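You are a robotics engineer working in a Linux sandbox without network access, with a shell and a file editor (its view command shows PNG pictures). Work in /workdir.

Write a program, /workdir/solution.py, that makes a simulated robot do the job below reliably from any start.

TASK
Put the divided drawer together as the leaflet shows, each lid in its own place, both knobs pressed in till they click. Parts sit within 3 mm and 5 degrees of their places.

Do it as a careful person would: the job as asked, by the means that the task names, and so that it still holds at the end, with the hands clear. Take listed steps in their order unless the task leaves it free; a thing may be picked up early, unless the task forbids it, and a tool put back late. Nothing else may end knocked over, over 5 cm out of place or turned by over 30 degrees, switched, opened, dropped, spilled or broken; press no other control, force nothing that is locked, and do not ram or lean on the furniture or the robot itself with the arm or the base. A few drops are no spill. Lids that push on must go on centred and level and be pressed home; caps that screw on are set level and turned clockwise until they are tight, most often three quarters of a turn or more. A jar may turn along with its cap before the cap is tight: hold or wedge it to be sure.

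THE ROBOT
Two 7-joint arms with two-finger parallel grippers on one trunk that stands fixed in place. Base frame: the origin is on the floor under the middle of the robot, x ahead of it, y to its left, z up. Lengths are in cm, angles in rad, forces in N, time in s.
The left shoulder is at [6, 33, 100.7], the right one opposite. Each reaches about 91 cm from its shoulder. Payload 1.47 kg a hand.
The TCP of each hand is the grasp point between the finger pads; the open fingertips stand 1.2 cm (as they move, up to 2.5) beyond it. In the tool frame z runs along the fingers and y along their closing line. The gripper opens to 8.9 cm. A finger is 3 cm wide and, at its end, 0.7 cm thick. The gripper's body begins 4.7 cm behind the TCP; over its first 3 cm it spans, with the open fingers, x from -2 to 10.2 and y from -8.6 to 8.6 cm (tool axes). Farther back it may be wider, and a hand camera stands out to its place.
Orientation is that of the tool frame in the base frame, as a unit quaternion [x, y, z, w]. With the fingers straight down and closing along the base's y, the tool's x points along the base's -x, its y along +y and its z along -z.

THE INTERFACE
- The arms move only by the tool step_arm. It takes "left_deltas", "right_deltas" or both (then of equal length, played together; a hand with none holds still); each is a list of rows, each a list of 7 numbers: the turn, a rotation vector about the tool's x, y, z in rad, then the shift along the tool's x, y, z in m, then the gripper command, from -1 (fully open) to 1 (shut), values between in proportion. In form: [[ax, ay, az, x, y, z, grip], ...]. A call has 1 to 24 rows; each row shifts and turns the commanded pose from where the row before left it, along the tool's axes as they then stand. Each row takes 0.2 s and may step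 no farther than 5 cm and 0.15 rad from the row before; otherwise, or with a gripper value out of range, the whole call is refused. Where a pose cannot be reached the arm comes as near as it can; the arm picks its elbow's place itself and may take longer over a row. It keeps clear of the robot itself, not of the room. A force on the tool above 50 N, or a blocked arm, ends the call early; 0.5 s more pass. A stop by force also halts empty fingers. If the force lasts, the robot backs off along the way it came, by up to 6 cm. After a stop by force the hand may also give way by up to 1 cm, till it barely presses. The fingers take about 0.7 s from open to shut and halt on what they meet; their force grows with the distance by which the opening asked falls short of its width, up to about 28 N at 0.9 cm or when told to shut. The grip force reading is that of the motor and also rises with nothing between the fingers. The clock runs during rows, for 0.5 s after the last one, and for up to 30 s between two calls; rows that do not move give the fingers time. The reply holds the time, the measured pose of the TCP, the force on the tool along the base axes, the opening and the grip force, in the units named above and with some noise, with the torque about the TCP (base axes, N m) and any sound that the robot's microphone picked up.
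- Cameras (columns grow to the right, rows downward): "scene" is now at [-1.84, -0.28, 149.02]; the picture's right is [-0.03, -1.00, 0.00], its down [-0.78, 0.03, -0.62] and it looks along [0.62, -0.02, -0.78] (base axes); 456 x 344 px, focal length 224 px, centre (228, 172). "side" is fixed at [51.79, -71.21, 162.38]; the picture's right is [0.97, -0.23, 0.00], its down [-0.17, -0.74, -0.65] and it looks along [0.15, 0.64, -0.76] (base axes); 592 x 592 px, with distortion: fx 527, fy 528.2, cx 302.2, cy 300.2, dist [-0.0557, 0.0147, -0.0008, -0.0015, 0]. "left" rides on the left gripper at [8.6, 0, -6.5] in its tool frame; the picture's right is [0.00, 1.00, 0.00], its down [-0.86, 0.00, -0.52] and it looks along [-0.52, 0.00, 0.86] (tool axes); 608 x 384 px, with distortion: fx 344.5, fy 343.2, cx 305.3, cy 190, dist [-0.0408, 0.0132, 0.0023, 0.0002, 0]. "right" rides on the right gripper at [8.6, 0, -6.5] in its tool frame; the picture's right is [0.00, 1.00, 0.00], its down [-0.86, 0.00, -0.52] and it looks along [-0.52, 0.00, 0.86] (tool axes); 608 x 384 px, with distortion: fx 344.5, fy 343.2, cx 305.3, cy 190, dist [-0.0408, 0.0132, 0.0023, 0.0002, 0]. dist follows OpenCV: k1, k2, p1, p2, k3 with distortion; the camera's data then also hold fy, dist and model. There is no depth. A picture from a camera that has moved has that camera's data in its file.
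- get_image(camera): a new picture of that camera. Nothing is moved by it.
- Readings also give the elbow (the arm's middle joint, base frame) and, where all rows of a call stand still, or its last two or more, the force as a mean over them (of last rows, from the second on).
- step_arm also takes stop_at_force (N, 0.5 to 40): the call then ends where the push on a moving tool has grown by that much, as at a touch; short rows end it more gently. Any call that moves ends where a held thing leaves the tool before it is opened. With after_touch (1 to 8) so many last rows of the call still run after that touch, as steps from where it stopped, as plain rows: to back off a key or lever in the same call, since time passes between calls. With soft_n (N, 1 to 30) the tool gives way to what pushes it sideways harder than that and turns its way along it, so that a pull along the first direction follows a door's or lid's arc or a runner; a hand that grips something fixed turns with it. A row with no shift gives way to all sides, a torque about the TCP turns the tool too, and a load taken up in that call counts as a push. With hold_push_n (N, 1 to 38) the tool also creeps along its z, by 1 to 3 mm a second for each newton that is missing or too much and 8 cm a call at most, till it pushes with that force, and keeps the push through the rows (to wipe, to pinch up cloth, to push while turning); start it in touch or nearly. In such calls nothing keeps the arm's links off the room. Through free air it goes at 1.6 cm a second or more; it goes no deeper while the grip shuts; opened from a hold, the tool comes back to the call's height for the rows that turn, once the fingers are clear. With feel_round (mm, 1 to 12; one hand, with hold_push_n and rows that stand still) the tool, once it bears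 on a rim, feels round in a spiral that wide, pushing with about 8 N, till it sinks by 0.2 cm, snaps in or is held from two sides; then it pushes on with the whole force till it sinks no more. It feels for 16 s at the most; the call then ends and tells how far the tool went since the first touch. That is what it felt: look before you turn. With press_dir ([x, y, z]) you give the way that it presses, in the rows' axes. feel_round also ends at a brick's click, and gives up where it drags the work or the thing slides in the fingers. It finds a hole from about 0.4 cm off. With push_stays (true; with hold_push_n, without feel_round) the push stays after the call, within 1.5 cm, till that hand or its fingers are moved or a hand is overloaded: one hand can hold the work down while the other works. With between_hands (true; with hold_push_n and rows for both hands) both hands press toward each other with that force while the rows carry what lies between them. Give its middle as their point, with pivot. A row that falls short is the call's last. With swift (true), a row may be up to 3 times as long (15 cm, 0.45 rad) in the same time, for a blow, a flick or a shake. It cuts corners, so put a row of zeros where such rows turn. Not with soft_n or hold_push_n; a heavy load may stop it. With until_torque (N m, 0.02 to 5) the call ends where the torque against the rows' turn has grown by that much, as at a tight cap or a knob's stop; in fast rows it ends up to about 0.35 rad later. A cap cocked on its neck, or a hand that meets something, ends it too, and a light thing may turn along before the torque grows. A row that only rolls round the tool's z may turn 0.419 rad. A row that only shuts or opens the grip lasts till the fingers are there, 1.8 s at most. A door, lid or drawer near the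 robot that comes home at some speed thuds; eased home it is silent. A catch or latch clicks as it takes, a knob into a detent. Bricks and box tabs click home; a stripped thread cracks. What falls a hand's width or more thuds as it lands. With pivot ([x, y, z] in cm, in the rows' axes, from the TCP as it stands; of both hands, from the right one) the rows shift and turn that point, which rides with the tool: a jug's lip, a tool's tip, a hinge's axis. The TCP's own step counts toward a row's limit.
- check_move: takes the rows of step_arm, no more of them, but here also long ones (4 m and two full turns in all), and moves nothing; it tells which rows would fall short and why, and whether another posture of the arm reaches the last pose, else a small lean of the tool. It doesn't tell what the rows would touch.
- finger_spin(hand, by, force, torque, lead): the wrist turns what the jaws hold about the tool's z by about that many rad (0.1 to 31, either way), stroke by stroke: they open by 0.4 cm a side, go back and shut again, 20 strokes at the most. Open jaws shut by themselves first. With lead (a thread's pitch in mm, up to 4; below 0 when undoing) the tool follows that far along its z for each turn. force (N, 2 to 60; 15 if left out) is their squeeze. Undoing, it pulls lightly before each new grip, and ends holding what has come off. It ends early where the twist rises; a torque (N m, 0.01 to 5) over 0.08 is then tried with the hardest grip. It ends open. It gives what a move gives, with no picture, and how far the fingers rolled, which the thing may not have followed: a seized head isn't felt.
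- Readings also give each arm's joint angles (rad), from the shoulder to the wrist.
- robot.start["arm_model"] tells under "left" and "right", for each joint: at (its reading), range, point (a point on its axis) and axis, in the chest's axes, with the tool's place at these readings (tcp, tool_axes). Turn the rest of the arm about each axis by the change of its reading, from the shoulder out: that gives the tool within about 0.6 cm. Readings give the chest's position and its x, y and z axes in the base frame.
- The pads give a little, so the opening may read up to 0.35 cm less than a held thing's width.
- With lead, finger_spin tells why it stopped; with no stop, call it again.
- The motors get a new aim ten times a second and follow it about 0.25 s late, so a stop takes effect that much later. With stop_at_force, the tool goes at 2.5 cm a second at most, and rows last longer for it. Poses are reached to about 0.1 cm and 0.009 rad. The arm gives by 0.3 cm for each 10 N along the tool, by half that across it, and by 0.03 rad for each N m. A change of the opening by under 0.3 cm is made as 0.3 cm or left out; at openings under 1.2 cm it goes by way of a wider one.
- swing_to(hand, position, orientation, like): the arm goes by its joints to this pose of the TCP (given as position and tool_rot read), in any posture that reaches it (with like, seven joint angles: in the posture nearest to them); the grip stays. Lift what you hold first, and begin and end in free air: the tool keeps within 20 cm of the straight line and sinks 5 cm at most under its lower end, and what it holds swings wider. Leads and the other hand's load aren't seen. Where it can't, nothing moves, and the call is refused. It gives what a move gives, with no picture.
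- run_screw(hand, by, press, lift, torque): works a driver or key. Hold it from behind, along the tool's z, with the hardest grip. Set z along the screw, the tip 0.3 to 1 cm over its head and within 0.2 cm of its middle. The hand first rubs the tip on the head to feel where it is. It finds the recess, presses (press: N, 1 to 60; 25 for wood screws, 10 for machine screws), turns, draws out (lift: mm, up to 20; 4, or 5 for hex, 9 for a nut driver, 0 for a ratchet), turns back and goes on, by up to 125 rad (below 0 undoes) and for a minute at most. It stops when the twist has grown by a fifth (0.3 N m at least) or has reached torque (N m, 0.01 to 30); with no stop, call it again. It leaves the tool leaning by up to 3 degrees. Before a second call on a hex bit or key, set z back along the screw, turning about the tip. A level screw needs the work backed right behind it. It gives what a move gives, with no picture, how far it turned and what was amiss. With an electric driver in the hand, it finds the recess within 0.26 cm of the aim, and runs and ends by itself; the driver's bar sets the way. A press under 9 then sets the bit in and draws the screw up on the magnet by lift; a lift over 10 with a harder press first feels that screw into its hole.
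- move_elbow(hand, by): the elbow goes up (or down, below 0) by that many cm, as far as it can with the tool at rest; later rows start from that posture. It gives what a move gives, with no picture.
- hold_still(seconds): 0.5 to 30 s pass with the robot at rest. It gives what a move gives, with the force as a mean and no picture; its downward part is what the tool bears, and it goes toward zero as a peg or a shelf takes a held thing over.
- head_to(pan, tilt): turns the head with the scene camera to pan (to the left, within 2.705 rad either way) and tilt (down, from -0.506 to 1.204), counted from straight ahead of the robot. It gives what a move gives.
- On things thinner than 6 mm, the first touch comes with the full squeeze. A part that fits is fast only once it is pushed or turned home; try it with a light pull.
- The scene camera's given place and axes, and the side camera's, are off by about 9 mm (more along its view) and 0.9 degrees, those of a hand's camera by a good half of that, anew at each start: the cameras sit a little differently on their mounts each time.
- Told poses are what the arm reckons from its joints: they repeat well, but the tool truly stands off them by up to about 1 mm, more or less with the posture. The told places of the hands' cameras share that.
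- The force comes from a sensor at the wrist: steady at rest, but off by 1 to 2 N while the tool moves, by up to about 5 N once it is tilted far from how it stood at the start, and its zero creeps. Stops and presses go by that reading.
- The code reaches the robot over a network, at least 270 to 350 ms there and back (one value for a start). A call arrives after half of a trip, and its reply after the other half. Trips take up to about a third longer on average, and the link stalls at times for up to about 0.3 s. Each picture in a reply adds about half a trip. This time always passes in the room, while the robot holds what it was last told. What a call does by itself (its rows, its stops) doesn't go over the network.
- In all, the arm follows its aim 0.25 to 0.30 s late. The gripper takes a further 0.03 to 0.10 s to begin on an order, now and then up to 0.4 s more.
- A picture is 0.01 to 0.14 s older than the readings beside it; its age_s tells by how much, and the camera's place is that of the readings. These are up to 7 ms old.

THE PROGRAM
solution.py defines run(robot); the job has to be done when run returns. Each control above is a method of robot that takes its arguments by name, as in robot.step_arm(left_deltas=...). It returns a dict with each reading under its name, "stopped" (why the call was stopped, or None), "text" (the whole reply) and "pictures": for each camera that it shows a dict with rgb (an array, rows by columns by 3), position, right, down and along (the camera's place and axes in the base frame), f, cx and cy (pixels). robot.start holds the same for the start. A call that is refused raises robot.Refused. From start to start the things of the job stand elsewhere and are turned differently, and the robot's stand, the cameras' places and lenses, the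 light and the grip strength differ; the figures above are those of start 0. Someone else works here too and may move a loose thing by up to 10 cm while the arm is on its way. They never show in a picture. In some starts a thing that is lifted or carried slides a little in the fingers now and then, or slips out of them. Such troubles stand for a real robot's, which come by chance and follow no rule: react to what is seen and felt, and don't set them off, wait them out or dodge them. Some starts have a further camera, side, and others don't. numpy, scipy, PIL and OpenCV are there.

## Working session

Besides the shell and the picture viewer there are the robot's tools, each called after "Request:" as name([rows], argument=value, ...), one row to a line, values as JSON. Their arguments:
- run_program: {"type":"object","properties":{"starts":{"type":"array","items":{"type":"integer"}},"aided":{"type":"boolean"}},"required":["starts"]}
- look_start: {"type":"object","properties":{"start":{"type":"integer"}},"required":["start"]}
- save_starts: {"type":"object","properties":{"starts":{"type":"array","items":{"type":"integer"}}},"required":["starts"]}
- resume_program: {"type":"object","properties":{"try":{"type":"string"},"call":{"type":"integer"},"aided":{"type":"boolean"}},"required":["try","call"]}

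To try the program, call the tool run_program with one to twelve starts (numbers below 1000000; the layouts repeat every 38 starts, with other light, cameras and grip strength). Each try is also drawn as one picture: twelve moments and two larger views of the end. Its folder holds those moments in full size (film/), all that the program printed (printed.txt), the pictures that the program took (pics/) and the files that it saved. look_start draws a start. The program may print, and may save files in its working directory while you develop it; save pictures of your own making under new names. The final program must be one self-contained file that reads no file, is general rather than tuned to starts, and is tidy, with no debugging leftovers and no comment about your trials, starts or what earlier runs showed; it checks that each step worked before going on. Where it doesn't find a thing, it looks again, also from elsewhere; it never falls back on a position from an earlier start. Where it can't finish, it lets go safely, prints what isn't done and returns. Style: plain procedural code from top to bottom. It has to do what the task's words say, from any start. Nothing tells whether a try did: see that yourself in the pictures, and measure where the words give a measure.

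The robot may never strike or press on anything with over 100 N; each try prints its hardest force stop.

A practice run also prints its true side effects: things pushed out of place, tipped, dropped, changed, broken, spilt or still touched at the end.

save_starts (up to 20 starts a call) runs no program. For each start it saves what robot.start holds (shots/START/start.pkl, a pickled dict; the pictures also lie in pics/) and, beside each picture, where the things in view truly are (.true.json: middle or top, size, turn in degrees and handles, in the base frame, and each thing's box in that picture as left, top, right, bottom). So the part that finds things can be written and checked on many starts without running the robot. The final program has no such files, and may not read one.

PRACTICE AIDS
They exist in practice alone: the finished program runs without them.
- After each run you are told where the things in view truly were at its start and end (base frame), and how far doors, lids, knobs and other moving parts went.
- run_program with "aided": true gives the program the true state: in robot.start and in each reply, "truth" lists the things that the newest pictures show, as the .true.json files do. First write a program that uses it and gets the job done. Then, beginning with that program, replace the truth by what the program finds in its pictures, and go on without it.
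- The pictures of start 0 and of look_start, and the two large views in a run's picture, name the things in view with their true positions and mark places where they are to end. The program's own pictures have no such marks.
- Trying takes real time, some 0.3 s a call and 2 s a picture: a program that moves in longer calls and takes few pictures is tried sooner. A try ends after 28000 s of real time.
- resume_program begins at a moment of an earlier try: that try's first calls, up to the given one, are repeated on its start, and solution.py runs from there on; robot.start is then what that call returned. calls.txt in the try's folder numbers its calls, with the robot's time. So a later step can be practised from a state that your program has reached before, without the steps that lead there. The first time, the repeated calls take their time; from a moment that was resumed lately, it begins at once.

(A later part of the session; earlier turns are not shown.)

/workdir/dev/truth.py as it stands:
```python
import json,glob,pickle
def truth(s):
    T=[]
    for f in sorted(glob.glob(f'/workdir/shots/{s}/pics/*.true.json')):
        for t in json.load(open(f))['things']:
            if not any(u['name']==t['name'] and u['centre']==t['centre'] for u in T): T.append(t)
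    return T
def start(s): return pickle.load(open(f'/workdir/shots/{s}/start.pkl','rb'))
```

View /workdir/v/a.png

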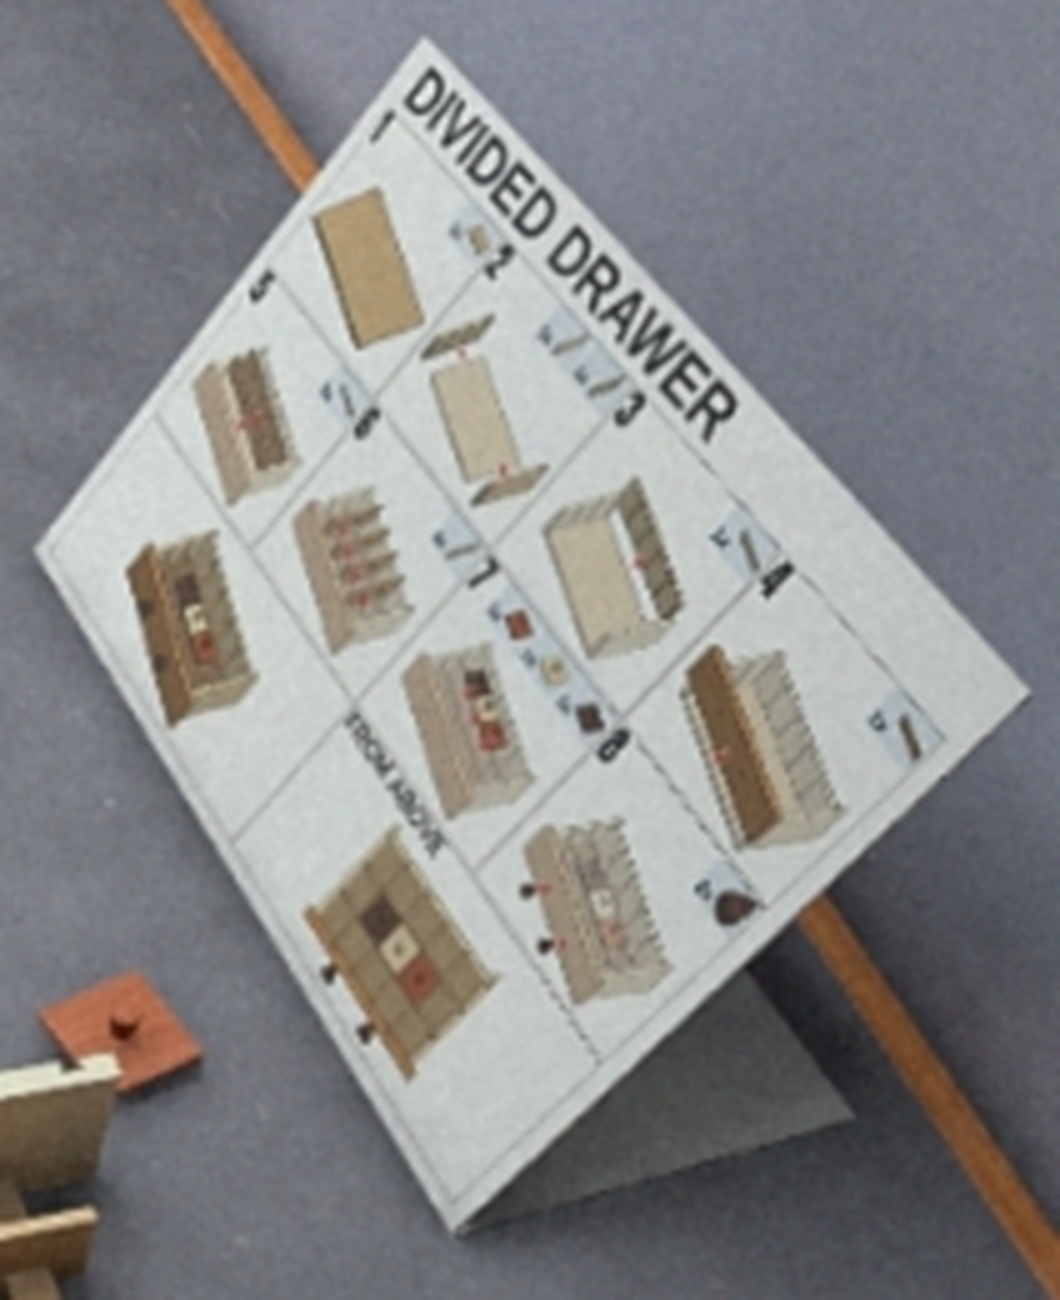

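```bash
cd /workdir; python3 -c "
import sys; sys.path.insert(0,'dev')
from truth import *
for s in range(0,38):
    d=start(s)
    T=truth(s)
    def g(n): return [t for t in T if t['name']==n]
    print(s,'side' in d['pictures'], len(T),'bottom',g('drawer bottom')[0]['centre'],g('drawer bottom')[0]['yaw'],g('drawer bottom')[0]['size'],'front',[ (t['centre'],t['yaw']) for t in T if 'front' in t['name']],'rs',[(t['centre'],t['yaw']) for t in g('right drawer side')],'knob',[t['centre'][:2] for t in T if 'knob' in t['name']][0],[(t['name'][:3],t['centre'][:2]) for t in T if 'lid' in t['name']], set(t['name'] for t in T)-{'cherry lid','drawer back','drawer bottom','left drawer side','long divider','maple lid','oak drawer front','right drawer side','short divider','walnut knob','walnut lid'})
"
python3 -c "
from PIL import Image
W=Image.new('RGB',(456*4,344*4))
for k in range(3):
  for i in range(16):
    s=k*16+i
    if s<38: W.paste(Image.open(f'shots/{s}/pics/000_scene.png'),(456*(i%4),344*(i//4)))
  W.save(f'v/scene{k}.png')
"
```

```text
0 True 16 bottom [73.4, 10.9, 74.5] 27.0 [26.3, 16.1, 1.0] front [([72.0, 47.0, 78.1], 0.0)] rs [([75.7, -16.5, 78.1], -90.0)] knob [58.1, -7.9] [('wal', [58.2, -42.0]), ('map', [61.2, -33.3]), ('che', [88.2, -10.6])] set()
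1 True 16 bottom [55.5, 7.3, 74.5] -68.0 [26.3, 16.1, 1.0] front [([57.0, 47.0, 78.1], 0.0)] rs [([60.7, -16.5, 78.1], -90.0)] knob [43.1, -7.9] [('wal', [74.0, -42.7]), ('map', [44.4, -36.1]), ('che', [53.2, -41.2])] set()
2 True 16 bottom [63.7, 2.1, 74.5] 122.0 [26.3, 16.1, 1.0] front [([62.0, 47.0, 78.1], 0.0)] rs [([65.7, -16.5, 78.1], -90.0)] knob [48.1, -7.9] [('wal', [55.1, -42.7]), ('map', [72.0, -45.9]), ('che', [47.9, -25.0])] set()
3 True 16 bottom [73.5, 14.7, 74.5] -92.0 [26.3, 16.1, 1.0] front [([67.0, 57.0, 78.1], 0.0)] rs [([70.7, -6.5, 78.1], -90.0)] knob [53.1, 2.1] [('wal', [57.9, -33.8]), ('map', [71.9, -32.5]), ('che', [55.8, 20.5])] set()
4 True 16 bottom [67.1, 12.2, 74.5] 173.0 [26.3, 16.1, 1.0] front [([67.0, 47.0, 78.1], 0.0)] rs [([70.7, -16.5, 78.1], -90.0)] knob [53.1, -7.9] [('wal', [74.9, -43.3]), ('map', [55.7, -23.8]), ('che', [64.0, -10.2])] set()
5 True 16 bottom [71.1, 12.6, 74.5] 141.0 [26.3, 16.1, 1.0] front [([72.0, 52.0, 78.1], 0.0)] rs [([75.7, -11.5, 78.1], -90.0)] knob [58.1, -2.9] [('wal', [57.3, -24.6]), ('map', [58.6, -36.1]), ('che', [59.5, -15.1])] set()
6 True 16 bottom [62.4, 5.2, 74.5] 150.0 [26.3, 16.1, 1.0] front [([67.0, 47.0, 78.1], 0.0)] rs [([70.7, -16.5, 78.1], -90.0)] knob [53.1, -7.9] [('wal', [55.9, -38.8]), ('map', [75.4, -40.8]), ('che', [56.0, -20.8])] set()
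7 True 16 bottom [55.1, 2.4, 74.5] 124.0 [26.3, 16.1, 1.0] front [([62.0, 42.0, 78.1], 0.0)] rs [([65.7, -21.5, 78.1], -90.0)] knob [48.1, -12.9] [('wal', [64.4, -51.2]), ('map', [47.3, -33.5]), ('che', [77.0, 6.7])] set()
8 True 16 bottom [65.0, 8.0, 74.5] -179.0 [26.3, 16.1, 1.0] front [([67.0, 37.0, 78.1], 0.0)] rs [([70.7, -26.5, 78.1], -90.0)] knob [53.1, -17.9] [('wal', [63.8, -6.1]), ('map', [64.5, -54.8]), ('che', [55.2, -43.1])] set()
9 True 16 bottom [62.3, 8.3, 74.5] -164.0 [26.3, 16.1, 1.0] front [([62.0, 42.0, 78.1], 0.0)] rs [([65.7, -21.5, 78.1], -90.0)] knob [48.1, -12.9] [('wal', [50.4, -41.9]), ('map', [70.3, -13.3]), ('che', [60.1, -48.7])] set()
10 True 16 bottom [70.2, 1.9, 74.5] -99.0 [26.3, 16.1, 1.0] front [([62.0, 42.0, 78.1], 0.0)] rs [([65.7, -21.5, 78.1], -90.0)] knob [48.1, -12.9] [('wal', [47.9, -33.2]), ('map', [71.8, -48.8]), ('che', [53.9, -46.8])] set()
11 True 16 bottom [67.6, -5.8, 74.5] 93.0 [26.3, 16.1, 1.0] front [([62.0, 42.0, 78.1], 0.0)] rs [([65.7, -21.5, 78.1], -90.0)] knob [48.1, -12.9] [('wal', [49.5, -35.0]), ('map', [50.9, -44.7]), ('che', [48.6, -4.3])] set()
12 True 16 bottom [54.3, 15.6, 74.5] 6.0 [26.3, 16.1, 1.0] front [([47.0, 47.0, 78.1], 0.0)] rs [([50.7, -16.5, 78.1], -90.0)] knob [33.1, -7.9] [('wal', [35.5, -25.6]), ('map', [35.7, -39.1]), ('che', [45.9, -47.2])] set()
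13 True 16 bottom [76.3, 5.4, 74.5] -71.0 [26.3, 16.1, 1.0] front [([67.0, 47.0, 78.1], 0.0)] rs [([70.7, -16.5, 78.1], -90.0)] knob [53.1, -7.9] [('wal', [55.6, -31.8]), ('map', [60.8, -43.0]), ('che', [59.3, 16.0])] set()
14 True 16 bottom [62.6, 8.3, 74.5] 80.0 [26.3, 16.1, 1.0] front [([62.0, 47.0, 78.1], 0.0)] rs [([65.7, -16.5, 78.1], -90.0)] knob [48.1, -7.9] [('wal', [47.3, -24.8]), ('map', [47.2, -44.9]), ('che', [50.6, -34.9])] set()
15 True 16 bottom [69.6, 3.7, 74.5] -95.0 [26.3, 16.1, 1.0] front [([62.0, 42.0, 78.1], 0.0)] rs [([65.7, -21.5, 78.1], -90.0)] knob [48.1, -12.9] [('wal', [46.2, -4.0]), ('map', [63.4, -49.0]), ('che', [50.9, 4.0])] set()
16 True 16 bottom [74.9, 14.1, 74.5] -103.0 [26.3, 16.1, 1.0] front [([72.0, 57.0, 78.1], 0.0)] rs [([75.7, -6.5, 78.1], -90.0)] knob [58.1, 2.1] [('wal', [64.7, -33.4]), ('map', [78.6, -37.5]), ('che', [59.3, 28.0])] set()
17 True 16 bottom [55.5, 11.8, 74.5] -72.0 [26.3, 16.1, 1.0] front [([57.0, 57.0, 78.1], 0.0)] rs [([60.7, -6.5, 78.1], -90.0)] knob [43.1, 2.1] [('wal', [47.4, -18.4]), ('map', [61.9, -38.6]), ('che', [40.3, -11.8])] set()
18 True 16 bottom [59.6, 7.5, 74.5] 155.0 [26.3, 16.1, 1.0] front [([62.0, 42.0, 78.1], 0.0)] rs [([65.7, -21.5, 78.1], -90.0)] knob [48.1, -12.9] [('wal', [68.2, -53.6]), ('map', [48.6, -38.3]), ('che', [50.8, -25.9])] set()
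19 True 16 bottom [75.2, 1.8, 74.5] -172.0 [26.3, 16.1, 1.0] front [([72.0, 42.0, 78.1], 0.0)] rs [([75.7, -21.5, 78.1], -90.0)] knob [58.1, -12.9] [('wal', [69.8, -12.8]), ('map', [58.5, -27.1]), ('che', [71.4, -51.4])] set()
20 True 16 bottom [41.6, 9.8, 74.5] 96.0 [26.3, 16.1, 1.0] front [([47.0, 47.0, 78.1], 0.0)] rs [([50.7, -16.5, 78.1], -90.0)] knob [33.1, -7.9] [('wal', [35.8, -38.1]), ('map', [58.4, -44.8]), ('che', [56.1, -8.4])] set()
21 True 16 bottom [62.2, 10.1, 74.5] 153.0 [26.3, 16.1, 1.0] front [([62.0, 47.0, 78.1], 0.0)] rs [([65.7, -16.5, 78.1], -90.0)] knob [48.1, -7.9] [('wal', [62.2, -43.6]), ('map', [54.4, -43.1]), ('che', [45.3, -28.9])] set()
22 True 16 bottom [80.3, 5.8, 74.5] -99.0 [26.3, 16.1, 1.0] front [([67.0, 47.0, 78.1], 0.0)] rs [([70.7, -16.5, 78.1], -90.0)] knob [53.1, -7.9] [('wal', [54.5, 6.3]), ('map', [56.6, -22.8]), ('che', [63.9, 8.2])] set()
23 True 16 bottom [63.8, 7.9, 74.5] 19.0 [26.3, 16.1, 1.0] front [([62.0, 42.0, 78.1], 0.0)] rs [([65.7, -21.5, 78.1], -90.0)] knob [48.1, -12.9] [('wal', [65.9, -48.7]), ('map', [44.8, -30.6]), ('che', [51.5, -47.6])] set()
24 True 16 bottom [50.8, 7.6, 74.5] -121.0 [26.3, 16.1, 1.0] front [([57.0, 47.0, 78.1], 0.0)] rs [([60.7, -16.5, 78.1], -90.0)] knob [43.1, -7.9] [('wal', [44.1, -41.1]), ('map', [62.7, -47.8]), ('che', [70.2, -4.3])] set()
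25 True 16 bottom [68.1, 4.1, 74.5] 72.0 [26.3, 16.1, 1.0] front [([62.0, 42.0, 78.1], 0.0)] rs [([65.7, -21.5, 78.1], -90.0)] knob [48.1, -12.9] [('wal', [48.7, -28.9]), ('map', [51.5, -36.4]), ('che', [52.3, -51.2])] set()
26 True 16 bottom [66.6, 15.7, 74.5] -170.0 [26.3, 16.1, 1.0] front [([62.0, 57.0, 78.1], 0.0)] rs [([65.7, -6.5, 78.1], -90.0)] knob [48.1, 2.1] [('wal', [57.1, -34.2]), ('map', [47.4, -30.3]), ('che', [49.3, -12.7])] set()
27 True 16 bottom [70.6, -0.9, 74.5] -90.0 [26.3, 16.1, 1.0] front [([62.0, 42.0, 78.1], 0.0)] rs [([65.7, -21.5, 78.1], -90.0)] knob [48.1, -12.9] [('wal', [58.1, -47.9]), ('map', [46.2, -32.9]), ('che', [47.2, -3.9])] set()
28 True 16 bottom [56.9, -2.9, 74.5] 166.0 [26.3, 16.1, 1.0] front [([62.0, 42.0, 78.1], 0.0)] rs [([65.7, -21.5, 78.1], -90.0)] knob [48.1, -12.9] [('wal', [48.4, -27.0]), ('map', [48.4, -37.5]), ('che', [46.8, -50.4])] set()
29 True 16 bottom [62.0, 5.4, 74.5] 121.0 [26.3, 16.1, 1.0] front [([67.0, 47.0, 78.1], 0.0)] rs [([70.7, -16.5, 78.1], -90.0)] knob [53.1, -7.9] [('wal', [52.9, -46.7]), ('map', [78.1, -43.3]), ('che', [55.7, -22.9])] set()
30 True 16 bottom [60.6, 2.1, 74.5] -174.0 [26.3, 16.1, 1.0] front [([67.0, 37.0, 78.1], 0.0)] rs [([70.7, -26.5, 78.1], -90.0)] knob [53.1, -17.9] [('wal', [56.7, -34.8]), ('map', [65.3, -18.1]), ('che', [75.1, -19.3])] set()
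31 True 16 bottom [75.2, -3.4, 74.5] -8.0 [26.3, 16.1, 1.0] front [([67.0, 42.0, 78.1], 0.0)] rs [([70.7, -21.5, 78.1], -90.0)] knob [53.1, -12.9] [('wal', [51.3, -30.3]), ('map', [54.6, -44.8]), ('che', [62.8, -48.5])] set()
32 True 16 bottom [68.2, 5.3, 74.5] 79.0 [26.3, 16.1, 1.0] front [([72.0, 42.0, 78.1], 0.0)] rs [([75.7, -21.5, 78.1], -90.0)] knob [58.1, -12.9] [('wal', [63.0, -47.7]), ('map', [72.3, -14.3]), ('che', [59.0, -25.8])] set()
33 True 16 bottom [74.4, 10.1, 74.5] 171.0 [26.3, 16.1, 1.0] front [([67.0, 57.0, 78.1], 0.0)] rs [([70.7, -6.5, 78.1], -90.0)] knob [53.1, 2.1] [('wal', [54.1, -18.4]), ('map', [65.0, -37.1]), ('che', [54.7, 15.3])] set()
34 True 16 bottom [60.6, 15.8, 74.5] -46.0 [26.3, 16.1, 1.0] front [([67.0, 57.0, 78.1], 0.0)] rs [([70.7, -6.5, 78.1], -90.0)] knob [53.1, 2.1] [('wal', [68.5, -36.5]), ('map', [55.8, -24.7]), ('che', [53.3, -11.2])] set()
35 True 16 bottom [70.0, 7.0, 74.5] 8.0 [26.3, 16.1, 1.0] front [([62.0, 42.0, 78.1], 0.0)] rs [([65.7, -21.5, 78.1], -90.0)] knob [48.1, -12.9] [('wal', [58.9, -50.4]), ('map', [51.2, -25.3]), ('che', [46.4, -34.1])] set()
36 True 16 bottom [69.3, 8.1, 74.5] -58.0 [26.3, 16.1, 1.0] front [([72.0, 52.0, 78.1], 0.0)] rs [([75.7, -11.5, 78.1], -90.0)] knob [58.1, -2.9] [('wal', [59.6, -20.2]), ('map', [84.2, -38.5]), ('che', [60.2, -32.3])] set()
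37 True 16 bottom [57.5, 3.3, 74.5] -56.0 [26.3, 16.1, 1.0] front [([62.0, 42.0, 78.1], 0.0)] rs [([65.7, -21.5, 78.1], -90.0)] knob [48.1, -12.9] [('wal', [48.9, -32.6]), ('map', [49.2, -42.1]), ('che', [49.0, -24.5])] set()
```

View /workdir/v/scene0.png

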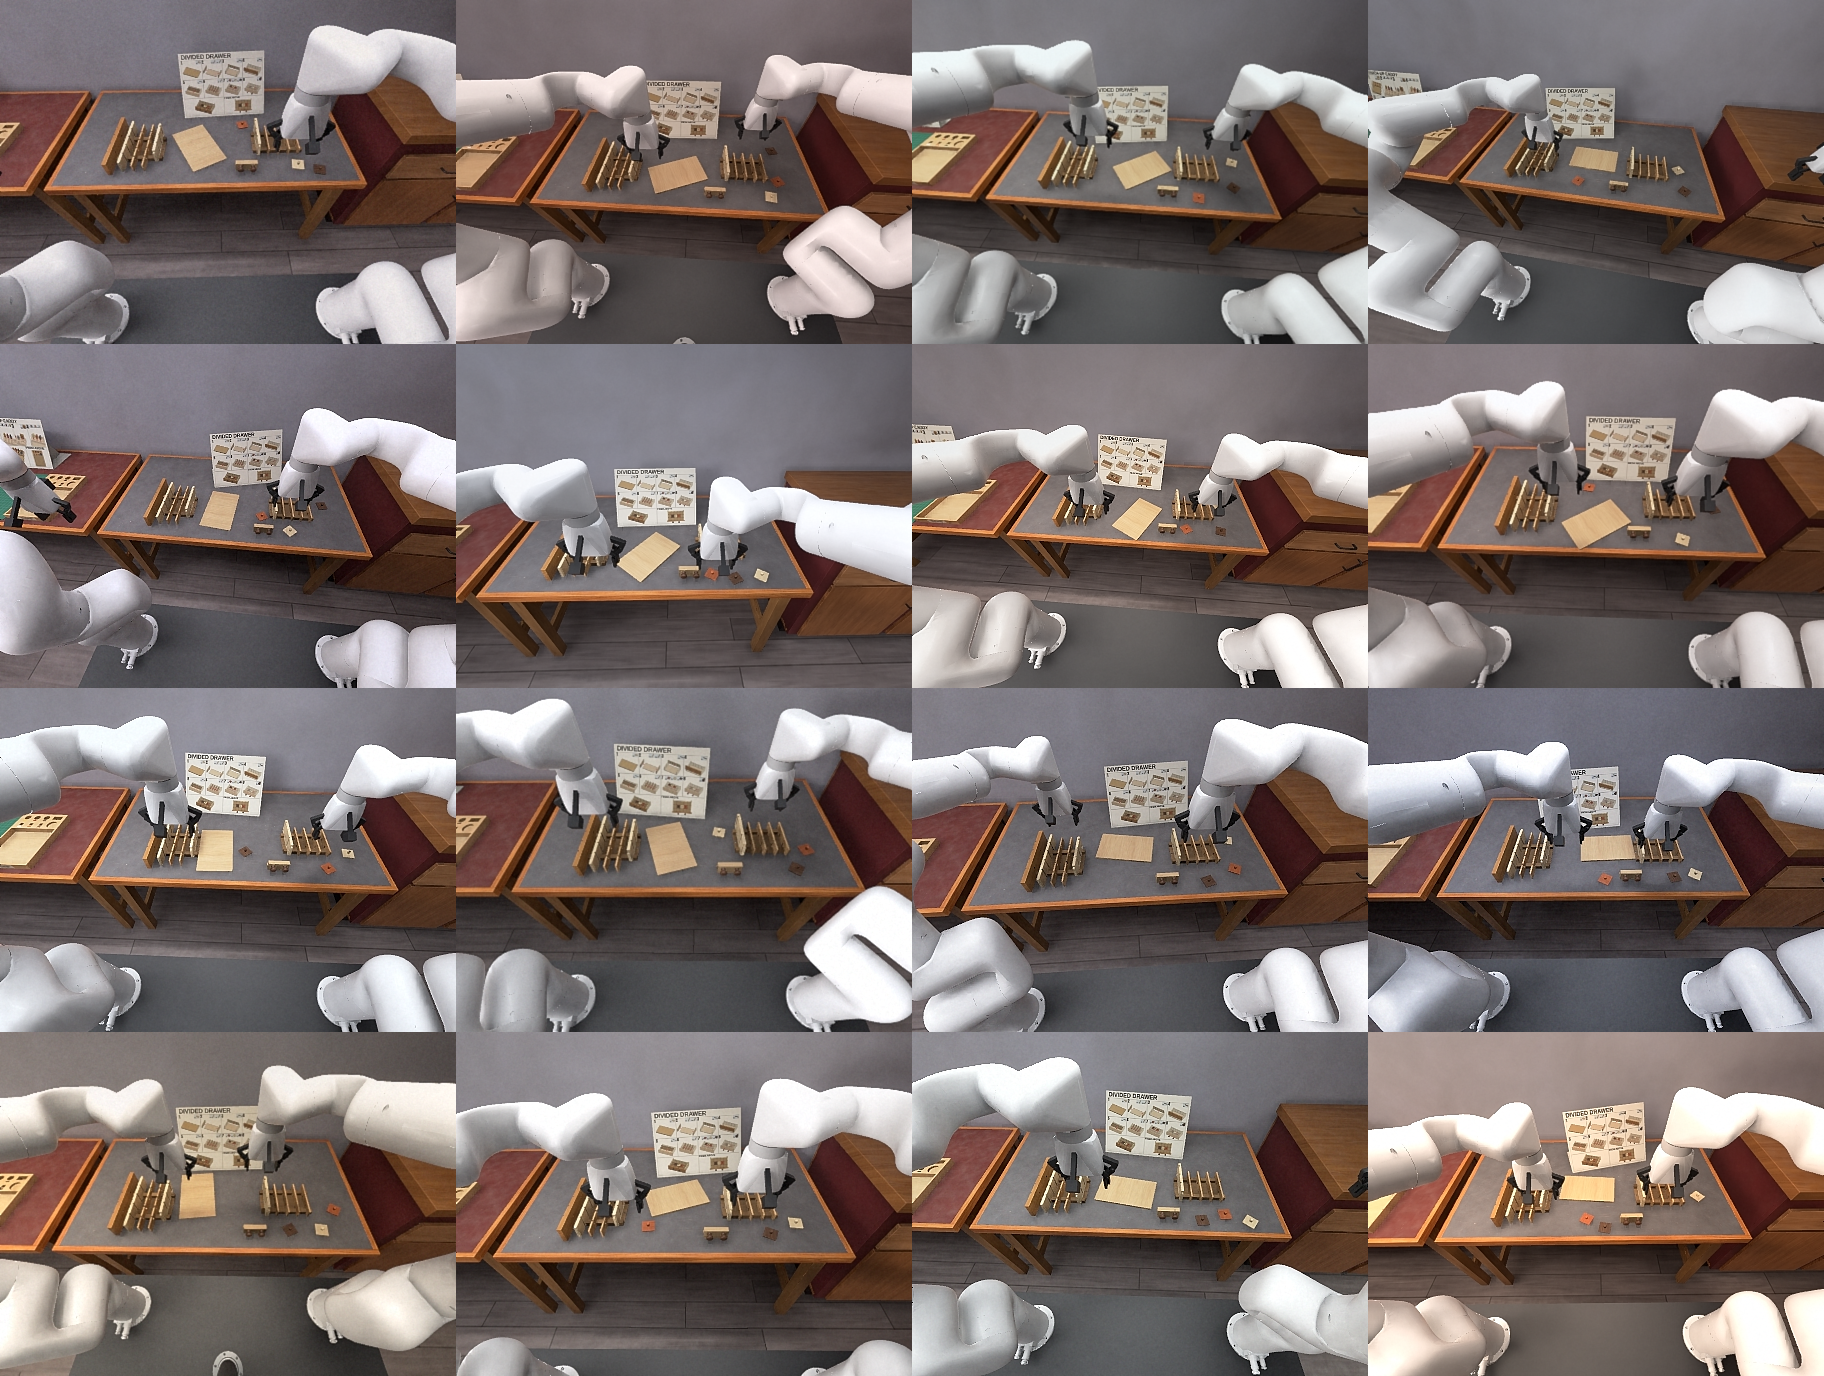

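```bash
cd /workdir; cat > dev/cam.py <<'E'
import numpy as np, cv2, json
def camK(p):
    K=np.array([[p['f'],0,p['cx']],[0,p.get('fy',p['f']),p['cy']],[0,0,1.]])
    return K,np.array(p.get('dist',[0,0,0,0,0]),float)
def camR(p): return np.array([p['right'],p['down'],p['along']],float)
def rays(p,uv):
    K,d=camK(p); n=cv2.undistortPoints(np.array(uv,float).reshape(-1,1,2),K,d).reshape(-1,2)
    return np.c_[n,np.ones(len(n))]@camR(p)
def onplane(p,uv,z):
    r=rays(p,uv); o=np.array(p['position']); return o+r*((z-o[2])/r[:,2:3])
def proj(p,X):
    K,d=camK(p); Y=(np.array(X,float).reshape(-1,3)-p['position'])@camR(p).T
    return cv2.projectPoints(Y,np.zeros(3),np.zeros(3),K,d)[0].reshape(-1,2)
def tri(ps,uvs):
    A=np.zeros((3,3));b=np.zeros(3)
    for p,uv in zip(ps,uvs):
        r=rays(p,[uv])[0]; r/=np.linalg.norm(r); M=np.eye(3)-np.outer(r,r); A+=M; b+=M@np.array(p['position'])
    return np.linalg.solve(A,b)
def load(f):
    p=json.load(open(f[:-4]+'.json')); p['rgb']=cv2.imread(f)[:,:,::-1].copy()
    for k in ('position','right','down','along'): p[k]=np.array(p[k])
    return p
E
python3 -c "
import sys; sys.path.insert(0,'dev')
from cam import *
a=load('shots/0/pics/000_scene.png'); b=load('shots/0/pics/000_side.png')
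for u,v in [((178,54),(464,127)),((265,51),(586,258)),((264,112),(471,367)),((184,117),(387,229))]: print(tri([a,b],[u,v]))
print(onplane(a,[(45,190),(367,186),(100,92)],74))
"

```

```text
[108.72672822  19.72236016 101.23490034]
[111.89531296 -21.90568181 100.82249446]
[ 97.25962281 -22.82253352  75.42627015]
[94.32813068 19.42827361 75.5132902 ]
[[ 51.26197394  71.48242331  74.        ]
 [ 48.76877929 -58.65218714  74.        ]
 [121.72262354  72.01107291  74.        ]]
```

Request:
look_start(start=20)

```text
time_s: 0.0
left_position: [43.71, 15.27, 101.64]
left_tool_rot: [-0.001, 1.0, 0.0, 0.0]
left_ft_force: [0.0, 0.0, 0.0]
left_wrist_torque: [0.0, 0.0, 0.0]
left_gripper_width: 8.89
left_grasp_force: 0.1
left_joint angles: [0.855, -0.222, -0.379, 2.115, -0.086, 1.234, -2.627]
left_elbow: [6.41, 35.52, 130.42]
right_position: [36.43, -14.43, 108.27]
right_tool_rot: [0.0, 1.0, 0.0, 0.001]
right_ft_force: [0.0, 0.0, 0.0]
right_wrist_torque: [0.0, 0.0, 0.0]
right_gripper_width: 8.89
right_grasp_force: 0.0
right_joint angles: [1.019, -0.449, -0.365, 2.11, -0.159, 1.456, -2.435]
right_elbow: [3.2, -41.01, 129.19]
chest position: [-0.01, 0.01, 100.7]
chest axes: [[1.0, -0.0002, 0.0], [0.0002, 1.0, 0.0], [0.0, 0.0, 1.0]]
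head pan, tilt: [0.033, 0.977]
pictures: runs/003_start20/pics/000_scene.png, runs/003_start20/pics/000_right.png, runs/003_start20/pics/000_left.png, runs/003_start20/pics/000_side.png
```

View /workdir/runs/003_start20/pics/000_side.png

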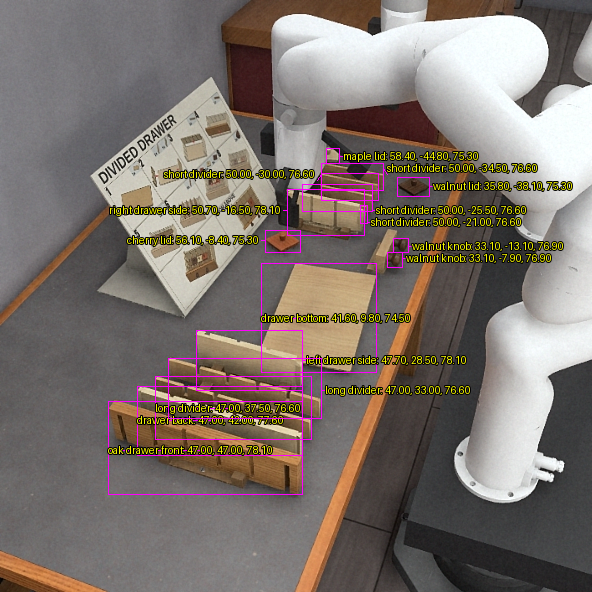

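View /workdir/shots/20/pics/000_scene.png

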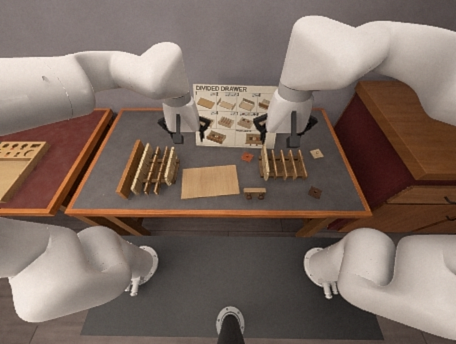

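```bash
cd /workdir; python3 -c "
import sys; sys.path.insert(0,'dev')
from cam import *
b=load('shots/20/pics/000_side.png')
print(onplane(b,[(91,175),(213,77)],100.3),onplane(b,[(182,316)],74.5))
"
cat > dev/base.py <<'E'
import numpy as np, cv2
from scipy.spatial.transform import Rotation as Rot

STATE = {}
def upd(r):
    STATE['r'] = r
    return r
def pose(h):
    r = STATE['r']
    return np.array(r[h+'_position'], float), Rot.from_quat(r[h+'_tool_rot']).as_matrix()
DOWN = np.diag([-1., 1, -1])
def Rz(a): return Rot.from_euler('z', a, degrees=True).as_matrix()
def Ry(a): return Rot.from_euler('y', a, degrees=True).as_matrix()
def Rx(a): return Rot.from_euler('x', a, degrees=True).as_matrix()
def rows_to(p0, R0, p1, R1, g, step=4.0, ang=0.12):
    rv = Rot.from_matrix(R0.T @ R1).as_rotvec()
    n = int(max(1, np.ceil(np.linalg.norm(p1-p0)/step), np.ceil(np.linalg.norm(rv)/ang)))
    rows = []; R = R0
    for i in range(n):
        d = R.T @ (p1-p0) / n / 100
        rows.append([*map(float, rv/n), *map(float, d), g])
        R = R @ Rot.from_rotvec(rv/n).as_matrix()
    return rows
def goto(robot, h, p, R, g=-1, **kw):
    p = np.array(p, float)
    for k in range(4):
        p0, R0 = pose(h)
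        rows = rows_to(p0, R0, p, R, g)
        r = upd(robot.step_arm(**{h+'_deltas': rows[:24]}, **kw))
        if len(rows) <= 24: break
    p0, R0 = pose(h)
    print(h, 'goto', p.round(2), 'err', (p0-p).round(2), Rot.from_matrix(R0@R.T).as_rotvec().round(3), r['stopped'], r['time_s'], list(r['pictures']), r[h+'_joint angles'])
    return r
CAM = np.array([8.6, 0, -6.5])
def cam_pose(target, yaw, elev, dist):
    """camera looks toward heading yaw, down by elev degrees"""
    R = Rz(yaw) @ Ry(-(58.85-elev)) @ DOWN
    al = R @ np.array([-0.5176, 0, 0.8557])
    return np.array(target) - al*dist - R @ CAM, R
E
cat > dev/x1.py <<'E'
def run(robot):
    upd(robot.start)
    def look(h, t, yaw, elev, dist):
        p, R = cam_pose(t, yaw, elev, dist)
        r = goto(robot, h, p, R)
        robot.get_image(camera=h)
        return r
    r = goto(robot, 'left', [35, 45, 105], DOWN)
    print(r['text'])
    L = np.array([71, -3, 88.])
    look('right', L, 0, 35, 32)
    for dy in (-13, -4, 5, 14):
        for up in (6, -3, -10):
            look('right', L + [0.5*up, dy, 0.866*up], 0, 40, 19)
    goto(robot, 'right', [40, -20, 105], DOWN)
    look('right', [50, -25, 76], 0, 80, 26)
    look('right', [50, -25, 76], 0, 50, 26)
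    look('right', [50, -25, 76], 70, 45, 26)
    look('right', [50, -20, 76], -70, 45, 26)
    look('right', [33, -10, 76], 0, 85, 20)
    look('right', [33, -10, 76], -70, 50, 20)
    goto(robot, 'right', [40, -35, 105], DOWN)
    look('left', [47, 38, 77], 0, 85, 30)
    look('left', [47, 38, 77], 0, 55, 30)
    look('left', [47, 44, 77], -80, 40, 28)
    look('left', [47, 38, 77], 0, 55, 30)
    look('left', [47, 32, 77], 80, 45, 28)
E
cat dev/base.py dev/x1.py > solution.py
```

```text
[[ 80.30280129  17.94579982 100.3       ]
 [ 77.55232567 -23.81797078 100.3       ]] [[65.70339553 19.28623687 74.5       ]]
```

Request:
run_program(starts=[20])

```text
start 20: the program ran to its end; ended at 77 s after 51 calls; force stops 0; side effects: none; picture: runs/004_start20/film.png
truly, at the start (base frame, cm): drawer bottom middle [41.6, 9.8, 74.5], turned 96.0 degrees; left drawer side middle [47.7, 28.5, 78.1], turned -90.0 degrees; right drawer side middle [50.7, -16.5, 78.1], turned -90.0 degrees; drawer back middle [47.0, 42.0, 77.6], turned 0.0 degrees; oak drawer front middle [47.0, 47.0, 78.1], turned 0.0 degrees; long divider middle [47.0, 37.5, 76.6], turned 0.0 degrees; long divider middle [47.0, 33.0, 76.6], turned 0.0 degrees; short divider middle [50.0, -21.0, 76.6], turned 0.0 degrees; short divider middle [50.0, -25.5, 76.6], turned 0.0 degrees; short divider middle [50.0, -30.0, 76.6], turned 0.0 degrees; short divider middle [50.0, -34.5, 76.6], turned 0.0 degrees; walnut lid middle [35.8, -38.1, 75.3], turned 59.0 degrees; maple lid middle [58.4, -44.8, 75.3], turned -165.0 degrees; cherry lid middle [56.1, -8.4, 75.3], turned 150.0 degrees; walnut knob middle [33.1, -7.9, 76.9], turned -90.0 degrees; walnut knob middle [33.1, -13.1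, 76.9], turned -90.0 degrees
truly, at the end (base frame, cm): drawer bottom middle [41.6, 9.8, 74.5], turned 96.0 degrees; left drawer side middle [47.7, 28.5, 78.1], turned -90.0 degrees; right drawer side middle [50.7, -16.5, 78.1], turned -90.0 degrees; drawer back middle [47.0, 42.0, 77.6], turned 0.0 degrees; oak drawer front middle [47.0, 47.0, 78.1], turned 0.0 degrees; long divider middle [47.0, 37.5, 76.6], turned 0.0 degrees; long divider middle [47.0, 33.0, 76.6], turned 0.0 degrees; short divider middle [50.0, -21.0, 76.6], turned 0.0 degrees; short divider middle [50.0, -25.5, 76.6], turned 0.0 degrees; short divider middle [50.0, -30.0, 76.6], turned 0.0 degrees; short divider middle [50.0, -34.5, 76.6], turned 0.0 degrees; walnut lid middle [35.8, -38.1, 75.3], turned 59.0 degrees; maple lid middle [58.4, -44.8, 75.3], turned -165.0 degrees; cherry lid middle [56.1, -8.4, 75.3], turned 150.0 degrees; walnut knob middle [33.1, -7.9, 76.9], turned -90.0 degrees; walnut knob middle [33.1, -13.1, 76.9], turned -90.0 degrees
3.7 [] [0.885, 0.606, -0.41, 1.421, 0.068, 0.873, -2.602]
right goto [61.68  2.   88.18] err [0.   0.03 0.15] [ 0.    -0.003  0.   ] None 25.5 [] [0.939, 0.567, -0.4, 1.656, 0.03, 0.681, -2.536]
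right goto [ 69.68  11.   102.03] err [-1.34 -1.54 -2.45] [ 0.    -0.001  0.   ] None 28.1 [] [0.733, 1.065, -0.321, 0.438, 0.094, 1.386, -2.534]
right goto [65.18 11.   94.24] err [-0.03 -0.05  0.07] [ 0.    -0.003  0.   ] None 30.1 [] [0.885, 0.841, -0.347, 1.007, 0.058, 1.061, -2.482]
right goto [61.68 11.   88.18] err [-0.02  0.02  0.03] [ 0.002  0.004 -0.002] None 32.2 [] [0.958, 0.766, -0.342, 1.312, 0.024, 0.846, -2.419]
right goto [ 40. -20. 105.] err [0.1  0.11 0.01] [-0.004 -0.002  0.   ] None 36.6 [] [0.932, -0.44, -0.457, 2.18, -0.197, 1.365, -2.588]
right goto [ 51.15 -25.    92.44] err [-0.02 -0.05 -0.06] [ 0.004 -0.001  0.001] None 39.3 [] [0.347, 0.302, -0.229, 1.758, 0.113, 1.456, -3.063]
right goto [ 42.78 -25.    90.81] err [-0.15  0.07 -0.01] [ 0.    -0.002  0.   ] None 41.7 [] [0.386, -0.349, -0.154, 2.611, -0.134, 0.73, -2.812]
right goto [ 47.1  -32.97  90.13] err [-1.14  2.14  0.3 ] [-0.018  0.019 -0.333] None 45.8 [] [1.841, -2.016, -1.014, 2.384, -1.517, 2.049, -3.058]
right goto [ 47.1  -12.03  90.13] err [ 0.   -0.02  0.05] [ 0.003  0.004 -0.002] None 50.8 [] [2.475, -1.281, -1.333, 2.023, -1.325, 1.857, -0.534]
right goto [ 36.11 -10.    86.3 ] err [-0.06 -0.04 -0.03] [ 0.002  0.002 -0.   ] None 54.7 [] [2.442, -1.677, -1.309, 2.058, -1.066, 1.918, -1.642]
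right goto [31.85 -6.84 86.22] err [ 0.01  0.07 -0.08] [-0.002 -0.003  0.005] None 59.3 [] [2.506, -1.321, -1.314, 2.374, -1.241, 1.719, -0.157]
right goto [ 40. -35. 105.] err [-0.08  0.01  0.03] [ 0.006  0.002 -0.004] None 62.9 [] [1.997, -1.637, -0.674, 2.093, -1.077, 2.353, -2.012]
left goto [49.23 38.   97.26] err [ 0.02 -0.05  0.02] [ 0.001  0.003 -0.004] None 64.8 [] [2.037, -0.717, -1.747, 1.627, -0.552, 1.841, -2.766]
left goto [38.8  38.   95.66] err [-0.04  0.01 -0.1 ] [ 0.006 -0.007  0.002] None 67.1 [] [1.002, -0.967, -0.925, 2.519, -0.771, 1.335, -2.623]
left goto [45.05 55.05 91.62] err [-3.51 -9.73  2.21] [0.095 0.124 0.788] None 69.9 [] [1.564, -2.021, -0.857, 2.328, -1.386, 2.199, -3.065]
left goto [38.8  38.   95.66] err [-0.09 -0.05  0.03] [ 0.008  0.001 -0.002] None 72.5 [] [1.517, -1.621, -0.934, 2.438, -1.152, 1.972, -2.262]
left goto [45.28 22.25 92.54] err [ 0.17  0.09 -0.02] [0.002 0.004 0.011] None 76.3 [] [2.061, -1.058, -1.272, 2.194, -1.115, 1.7, -0.569]
```

```bash
cd /workdir; ls runs/004_start20 runs/004_start20/pics | head -80; head -30 runs/004_start20/printed.txt; head -5 runs/004_start20/calls.txt | cut -c1-300
cat > dev/mont.py <<'E'
import sys
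from PIL import Image, ImageDraw
def mont(files,out,cols=2,scale=1.0):
    ims=[Image.open(f).convert('RGB') for f in files]
    w=int(max(i.width for i in ims)*scale);h=int(max(i.height for i in ims)*scale)
    W=Image.new('RGB',(w*cols,h*((len(ims)+cols-1)//cols)))
    for k,(f,i) in enumerate(zip(files,ims)):
        i=i.resize((int(i.width*scale),int(i.height*scale)),Image.LANCZOS)
        ImageDraw.Draw(i).text((3,3),f.split('/')[-1],fill=(255,255,0))
        W.paste(i,(w*(k%cols),h*(k//cols)))
    W.save(out)
if __name__=='__main__':
    mont(sys.argv[4:],sys.argv[1],int(sys.argv[2]),float(sys.argv[3]))
E

```

```text
runs/004_start20:
calls.txt
film
film.png
pics
printed.txt
solution.py

runs/004_start20/pics:
000_left.json
000_left.png
000_right.json
000_right.png
000_scene.json
000_scene.png
000_side.json
000_side.png
003_right.json
003_right.png
006_right.json
006_right.png
008_right.json
008_right.png
010_right.json
010_right.png
013_right.json
013_right.png
015_right.json
015_right.png
017_right.json
017_right.png
020_right.json
020_right.png
022_right.json
022_right.png
024_right.json
024_right.png
027_right.json
027_right.png
029_right.json
029_right.png
031_right.json
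031_right.png
035_right.json
035_right.png
038_right.json
038_right.png
040_right.json
040_right.png
043_right.json
043_right.png
045_right.json
045_right.png
048_right.json
048_right.png
052_left.json
052_left.png
054_left.json
054_left.png
057_left.json
057_left.png
059_left.json
059_left.png
062_left.json
062_left.png
left goto [ 35.  45. 105.] err [-0.03  0.02  0.02] [-0.004 -0.002  0.   ] None 2.4 [] [0.789, -0.929, -0.759, 2.272, -0.581, 1.625, -2.908]
time_s: 2.4
left_position: [34.97, 45.02, 105.02]
left_tool_rot: [0.0, 1.0, -0.002, 0.001]
left_ft_force: [0.1, 0.0, 0.0]
left_wrist_torque: [0.0, 0.02, 0.01]
left_gripper_width: 8.89
left_grasp_force: 0.0
left_joint angles: [0.789, -0.929, -0.759, 2.272, -0.581, 1.625, -2.908]
left_elbow: [-6.42, 50.62, 121.3]
right_position: [36.44, -14.42, 108.27]
right_tool_rot: [0.001, 1.0, 0.0, 0.001]
right_ft_force: [-0.2, -0.2, 0.0]
right_wrist_torque: [0.03, -0.03, -0.01]
right_gripper_width: 8.89
right_grasp_force: 0.0
right_joint angles: [1.019, -0.449, -0.365, 2.11, -0.157, 1.456, -2.435]
right_elbow: [3.19, -41.12, 129.21]
left joints allow a turn about the tool's z of: [0.873, -6.283]
chest position: [-0.01, 0.01, 100.7]
chest axes: [[1.0, 0.0, 0.0], [0.0, 1.0, 0.0], [0.0, 0.0, 1.0]]
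head pan, tilt: [0.033, 0.977]
right goto [ 55.27  -3.   103.88] err [-0.01  0.11 -0.07] [-0.004  0.003 -0.001] None 4.5 [] [0.984, 0.091, -0.375, 1.859, -0.265, 0.876, -2.388]
right goto [ 69.68 -16.   102.03] err [0.   0.01 0.07] [ 0.002 -0.005  0.002] None 7.7 [] [0.644, 0.421, -0.45, 1.485, 0.119, 0.953, -2.939]
right goto [ 65.18 -16.    94.24] err [0.01 0.04 0.02] [0.002 0.002 0.002] None 9.9 [] [0.696, 0.328, -0.433, 1.836, 0.063, 0.691, -2.88]
right goto [ 61.68 -16.    88.18] err [-0.01  0.01  0.03] [ 0.003 -0.003 -0.004] None 11.9 [] [0.766, 0.316, -0.464, 2.051, 0.063, 0.492, -2.843]
right goto [ 69.68  -7.   102.03] err [ 0.05  0.03 -0.09] [-0.     0.006  0.002] None 14.4 [] [0.693, 0.553, -0.384, 1.274, 0.091, 1.047, -2.787]
right goto [65.18 -7.   94.24] err [ 0.03 -0.13 -0.07] [-0.002 -0.007  0.002] None 17.2 [] [0.817, 0.442, -0.433, 1.682, 0.052, 0.752, -2.726]
right goto [61.68 -7.   88.18] err [-0.03  0.07  0.08] [0.    0.002 0.   ] None 19.0 [] [0.853, 0.421, -0.415, 1.887, 0.021, 0.574, -2.663]
right goto [ 69.68   2.   102.03] err [ 0.04  0.05 -0.09] [-0.002  0.004 -0.   ] None 21.5 [] [0.735, 0.771, -0.36, 0.911, 0.096, 1.203, -2.656]
1 2.4 s step_arm
2 4.5 s step_arm
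3 4.8 s get_image
4 7.7 s step_arm
5 8.0 s get_image
```

```bash
cd /workdir/runs/004_start20/pics; python3 /workdir/dev/mont.py /workdir/v/a.png 2 1.5 008_right.png 015_right.png 022_right.png 029_right.png;  python3 /workdir/dev/mont.py /workdir/v/b.png 2 1.5 010_right.png 017_right.png 024_right.png 031_right.png; python3 /workdir/dev/mont.py /workdir/v/c.png 2 1.5 006_right.png 013_right.png 020_right.png 027_right.png
```

```text
(no output)
```

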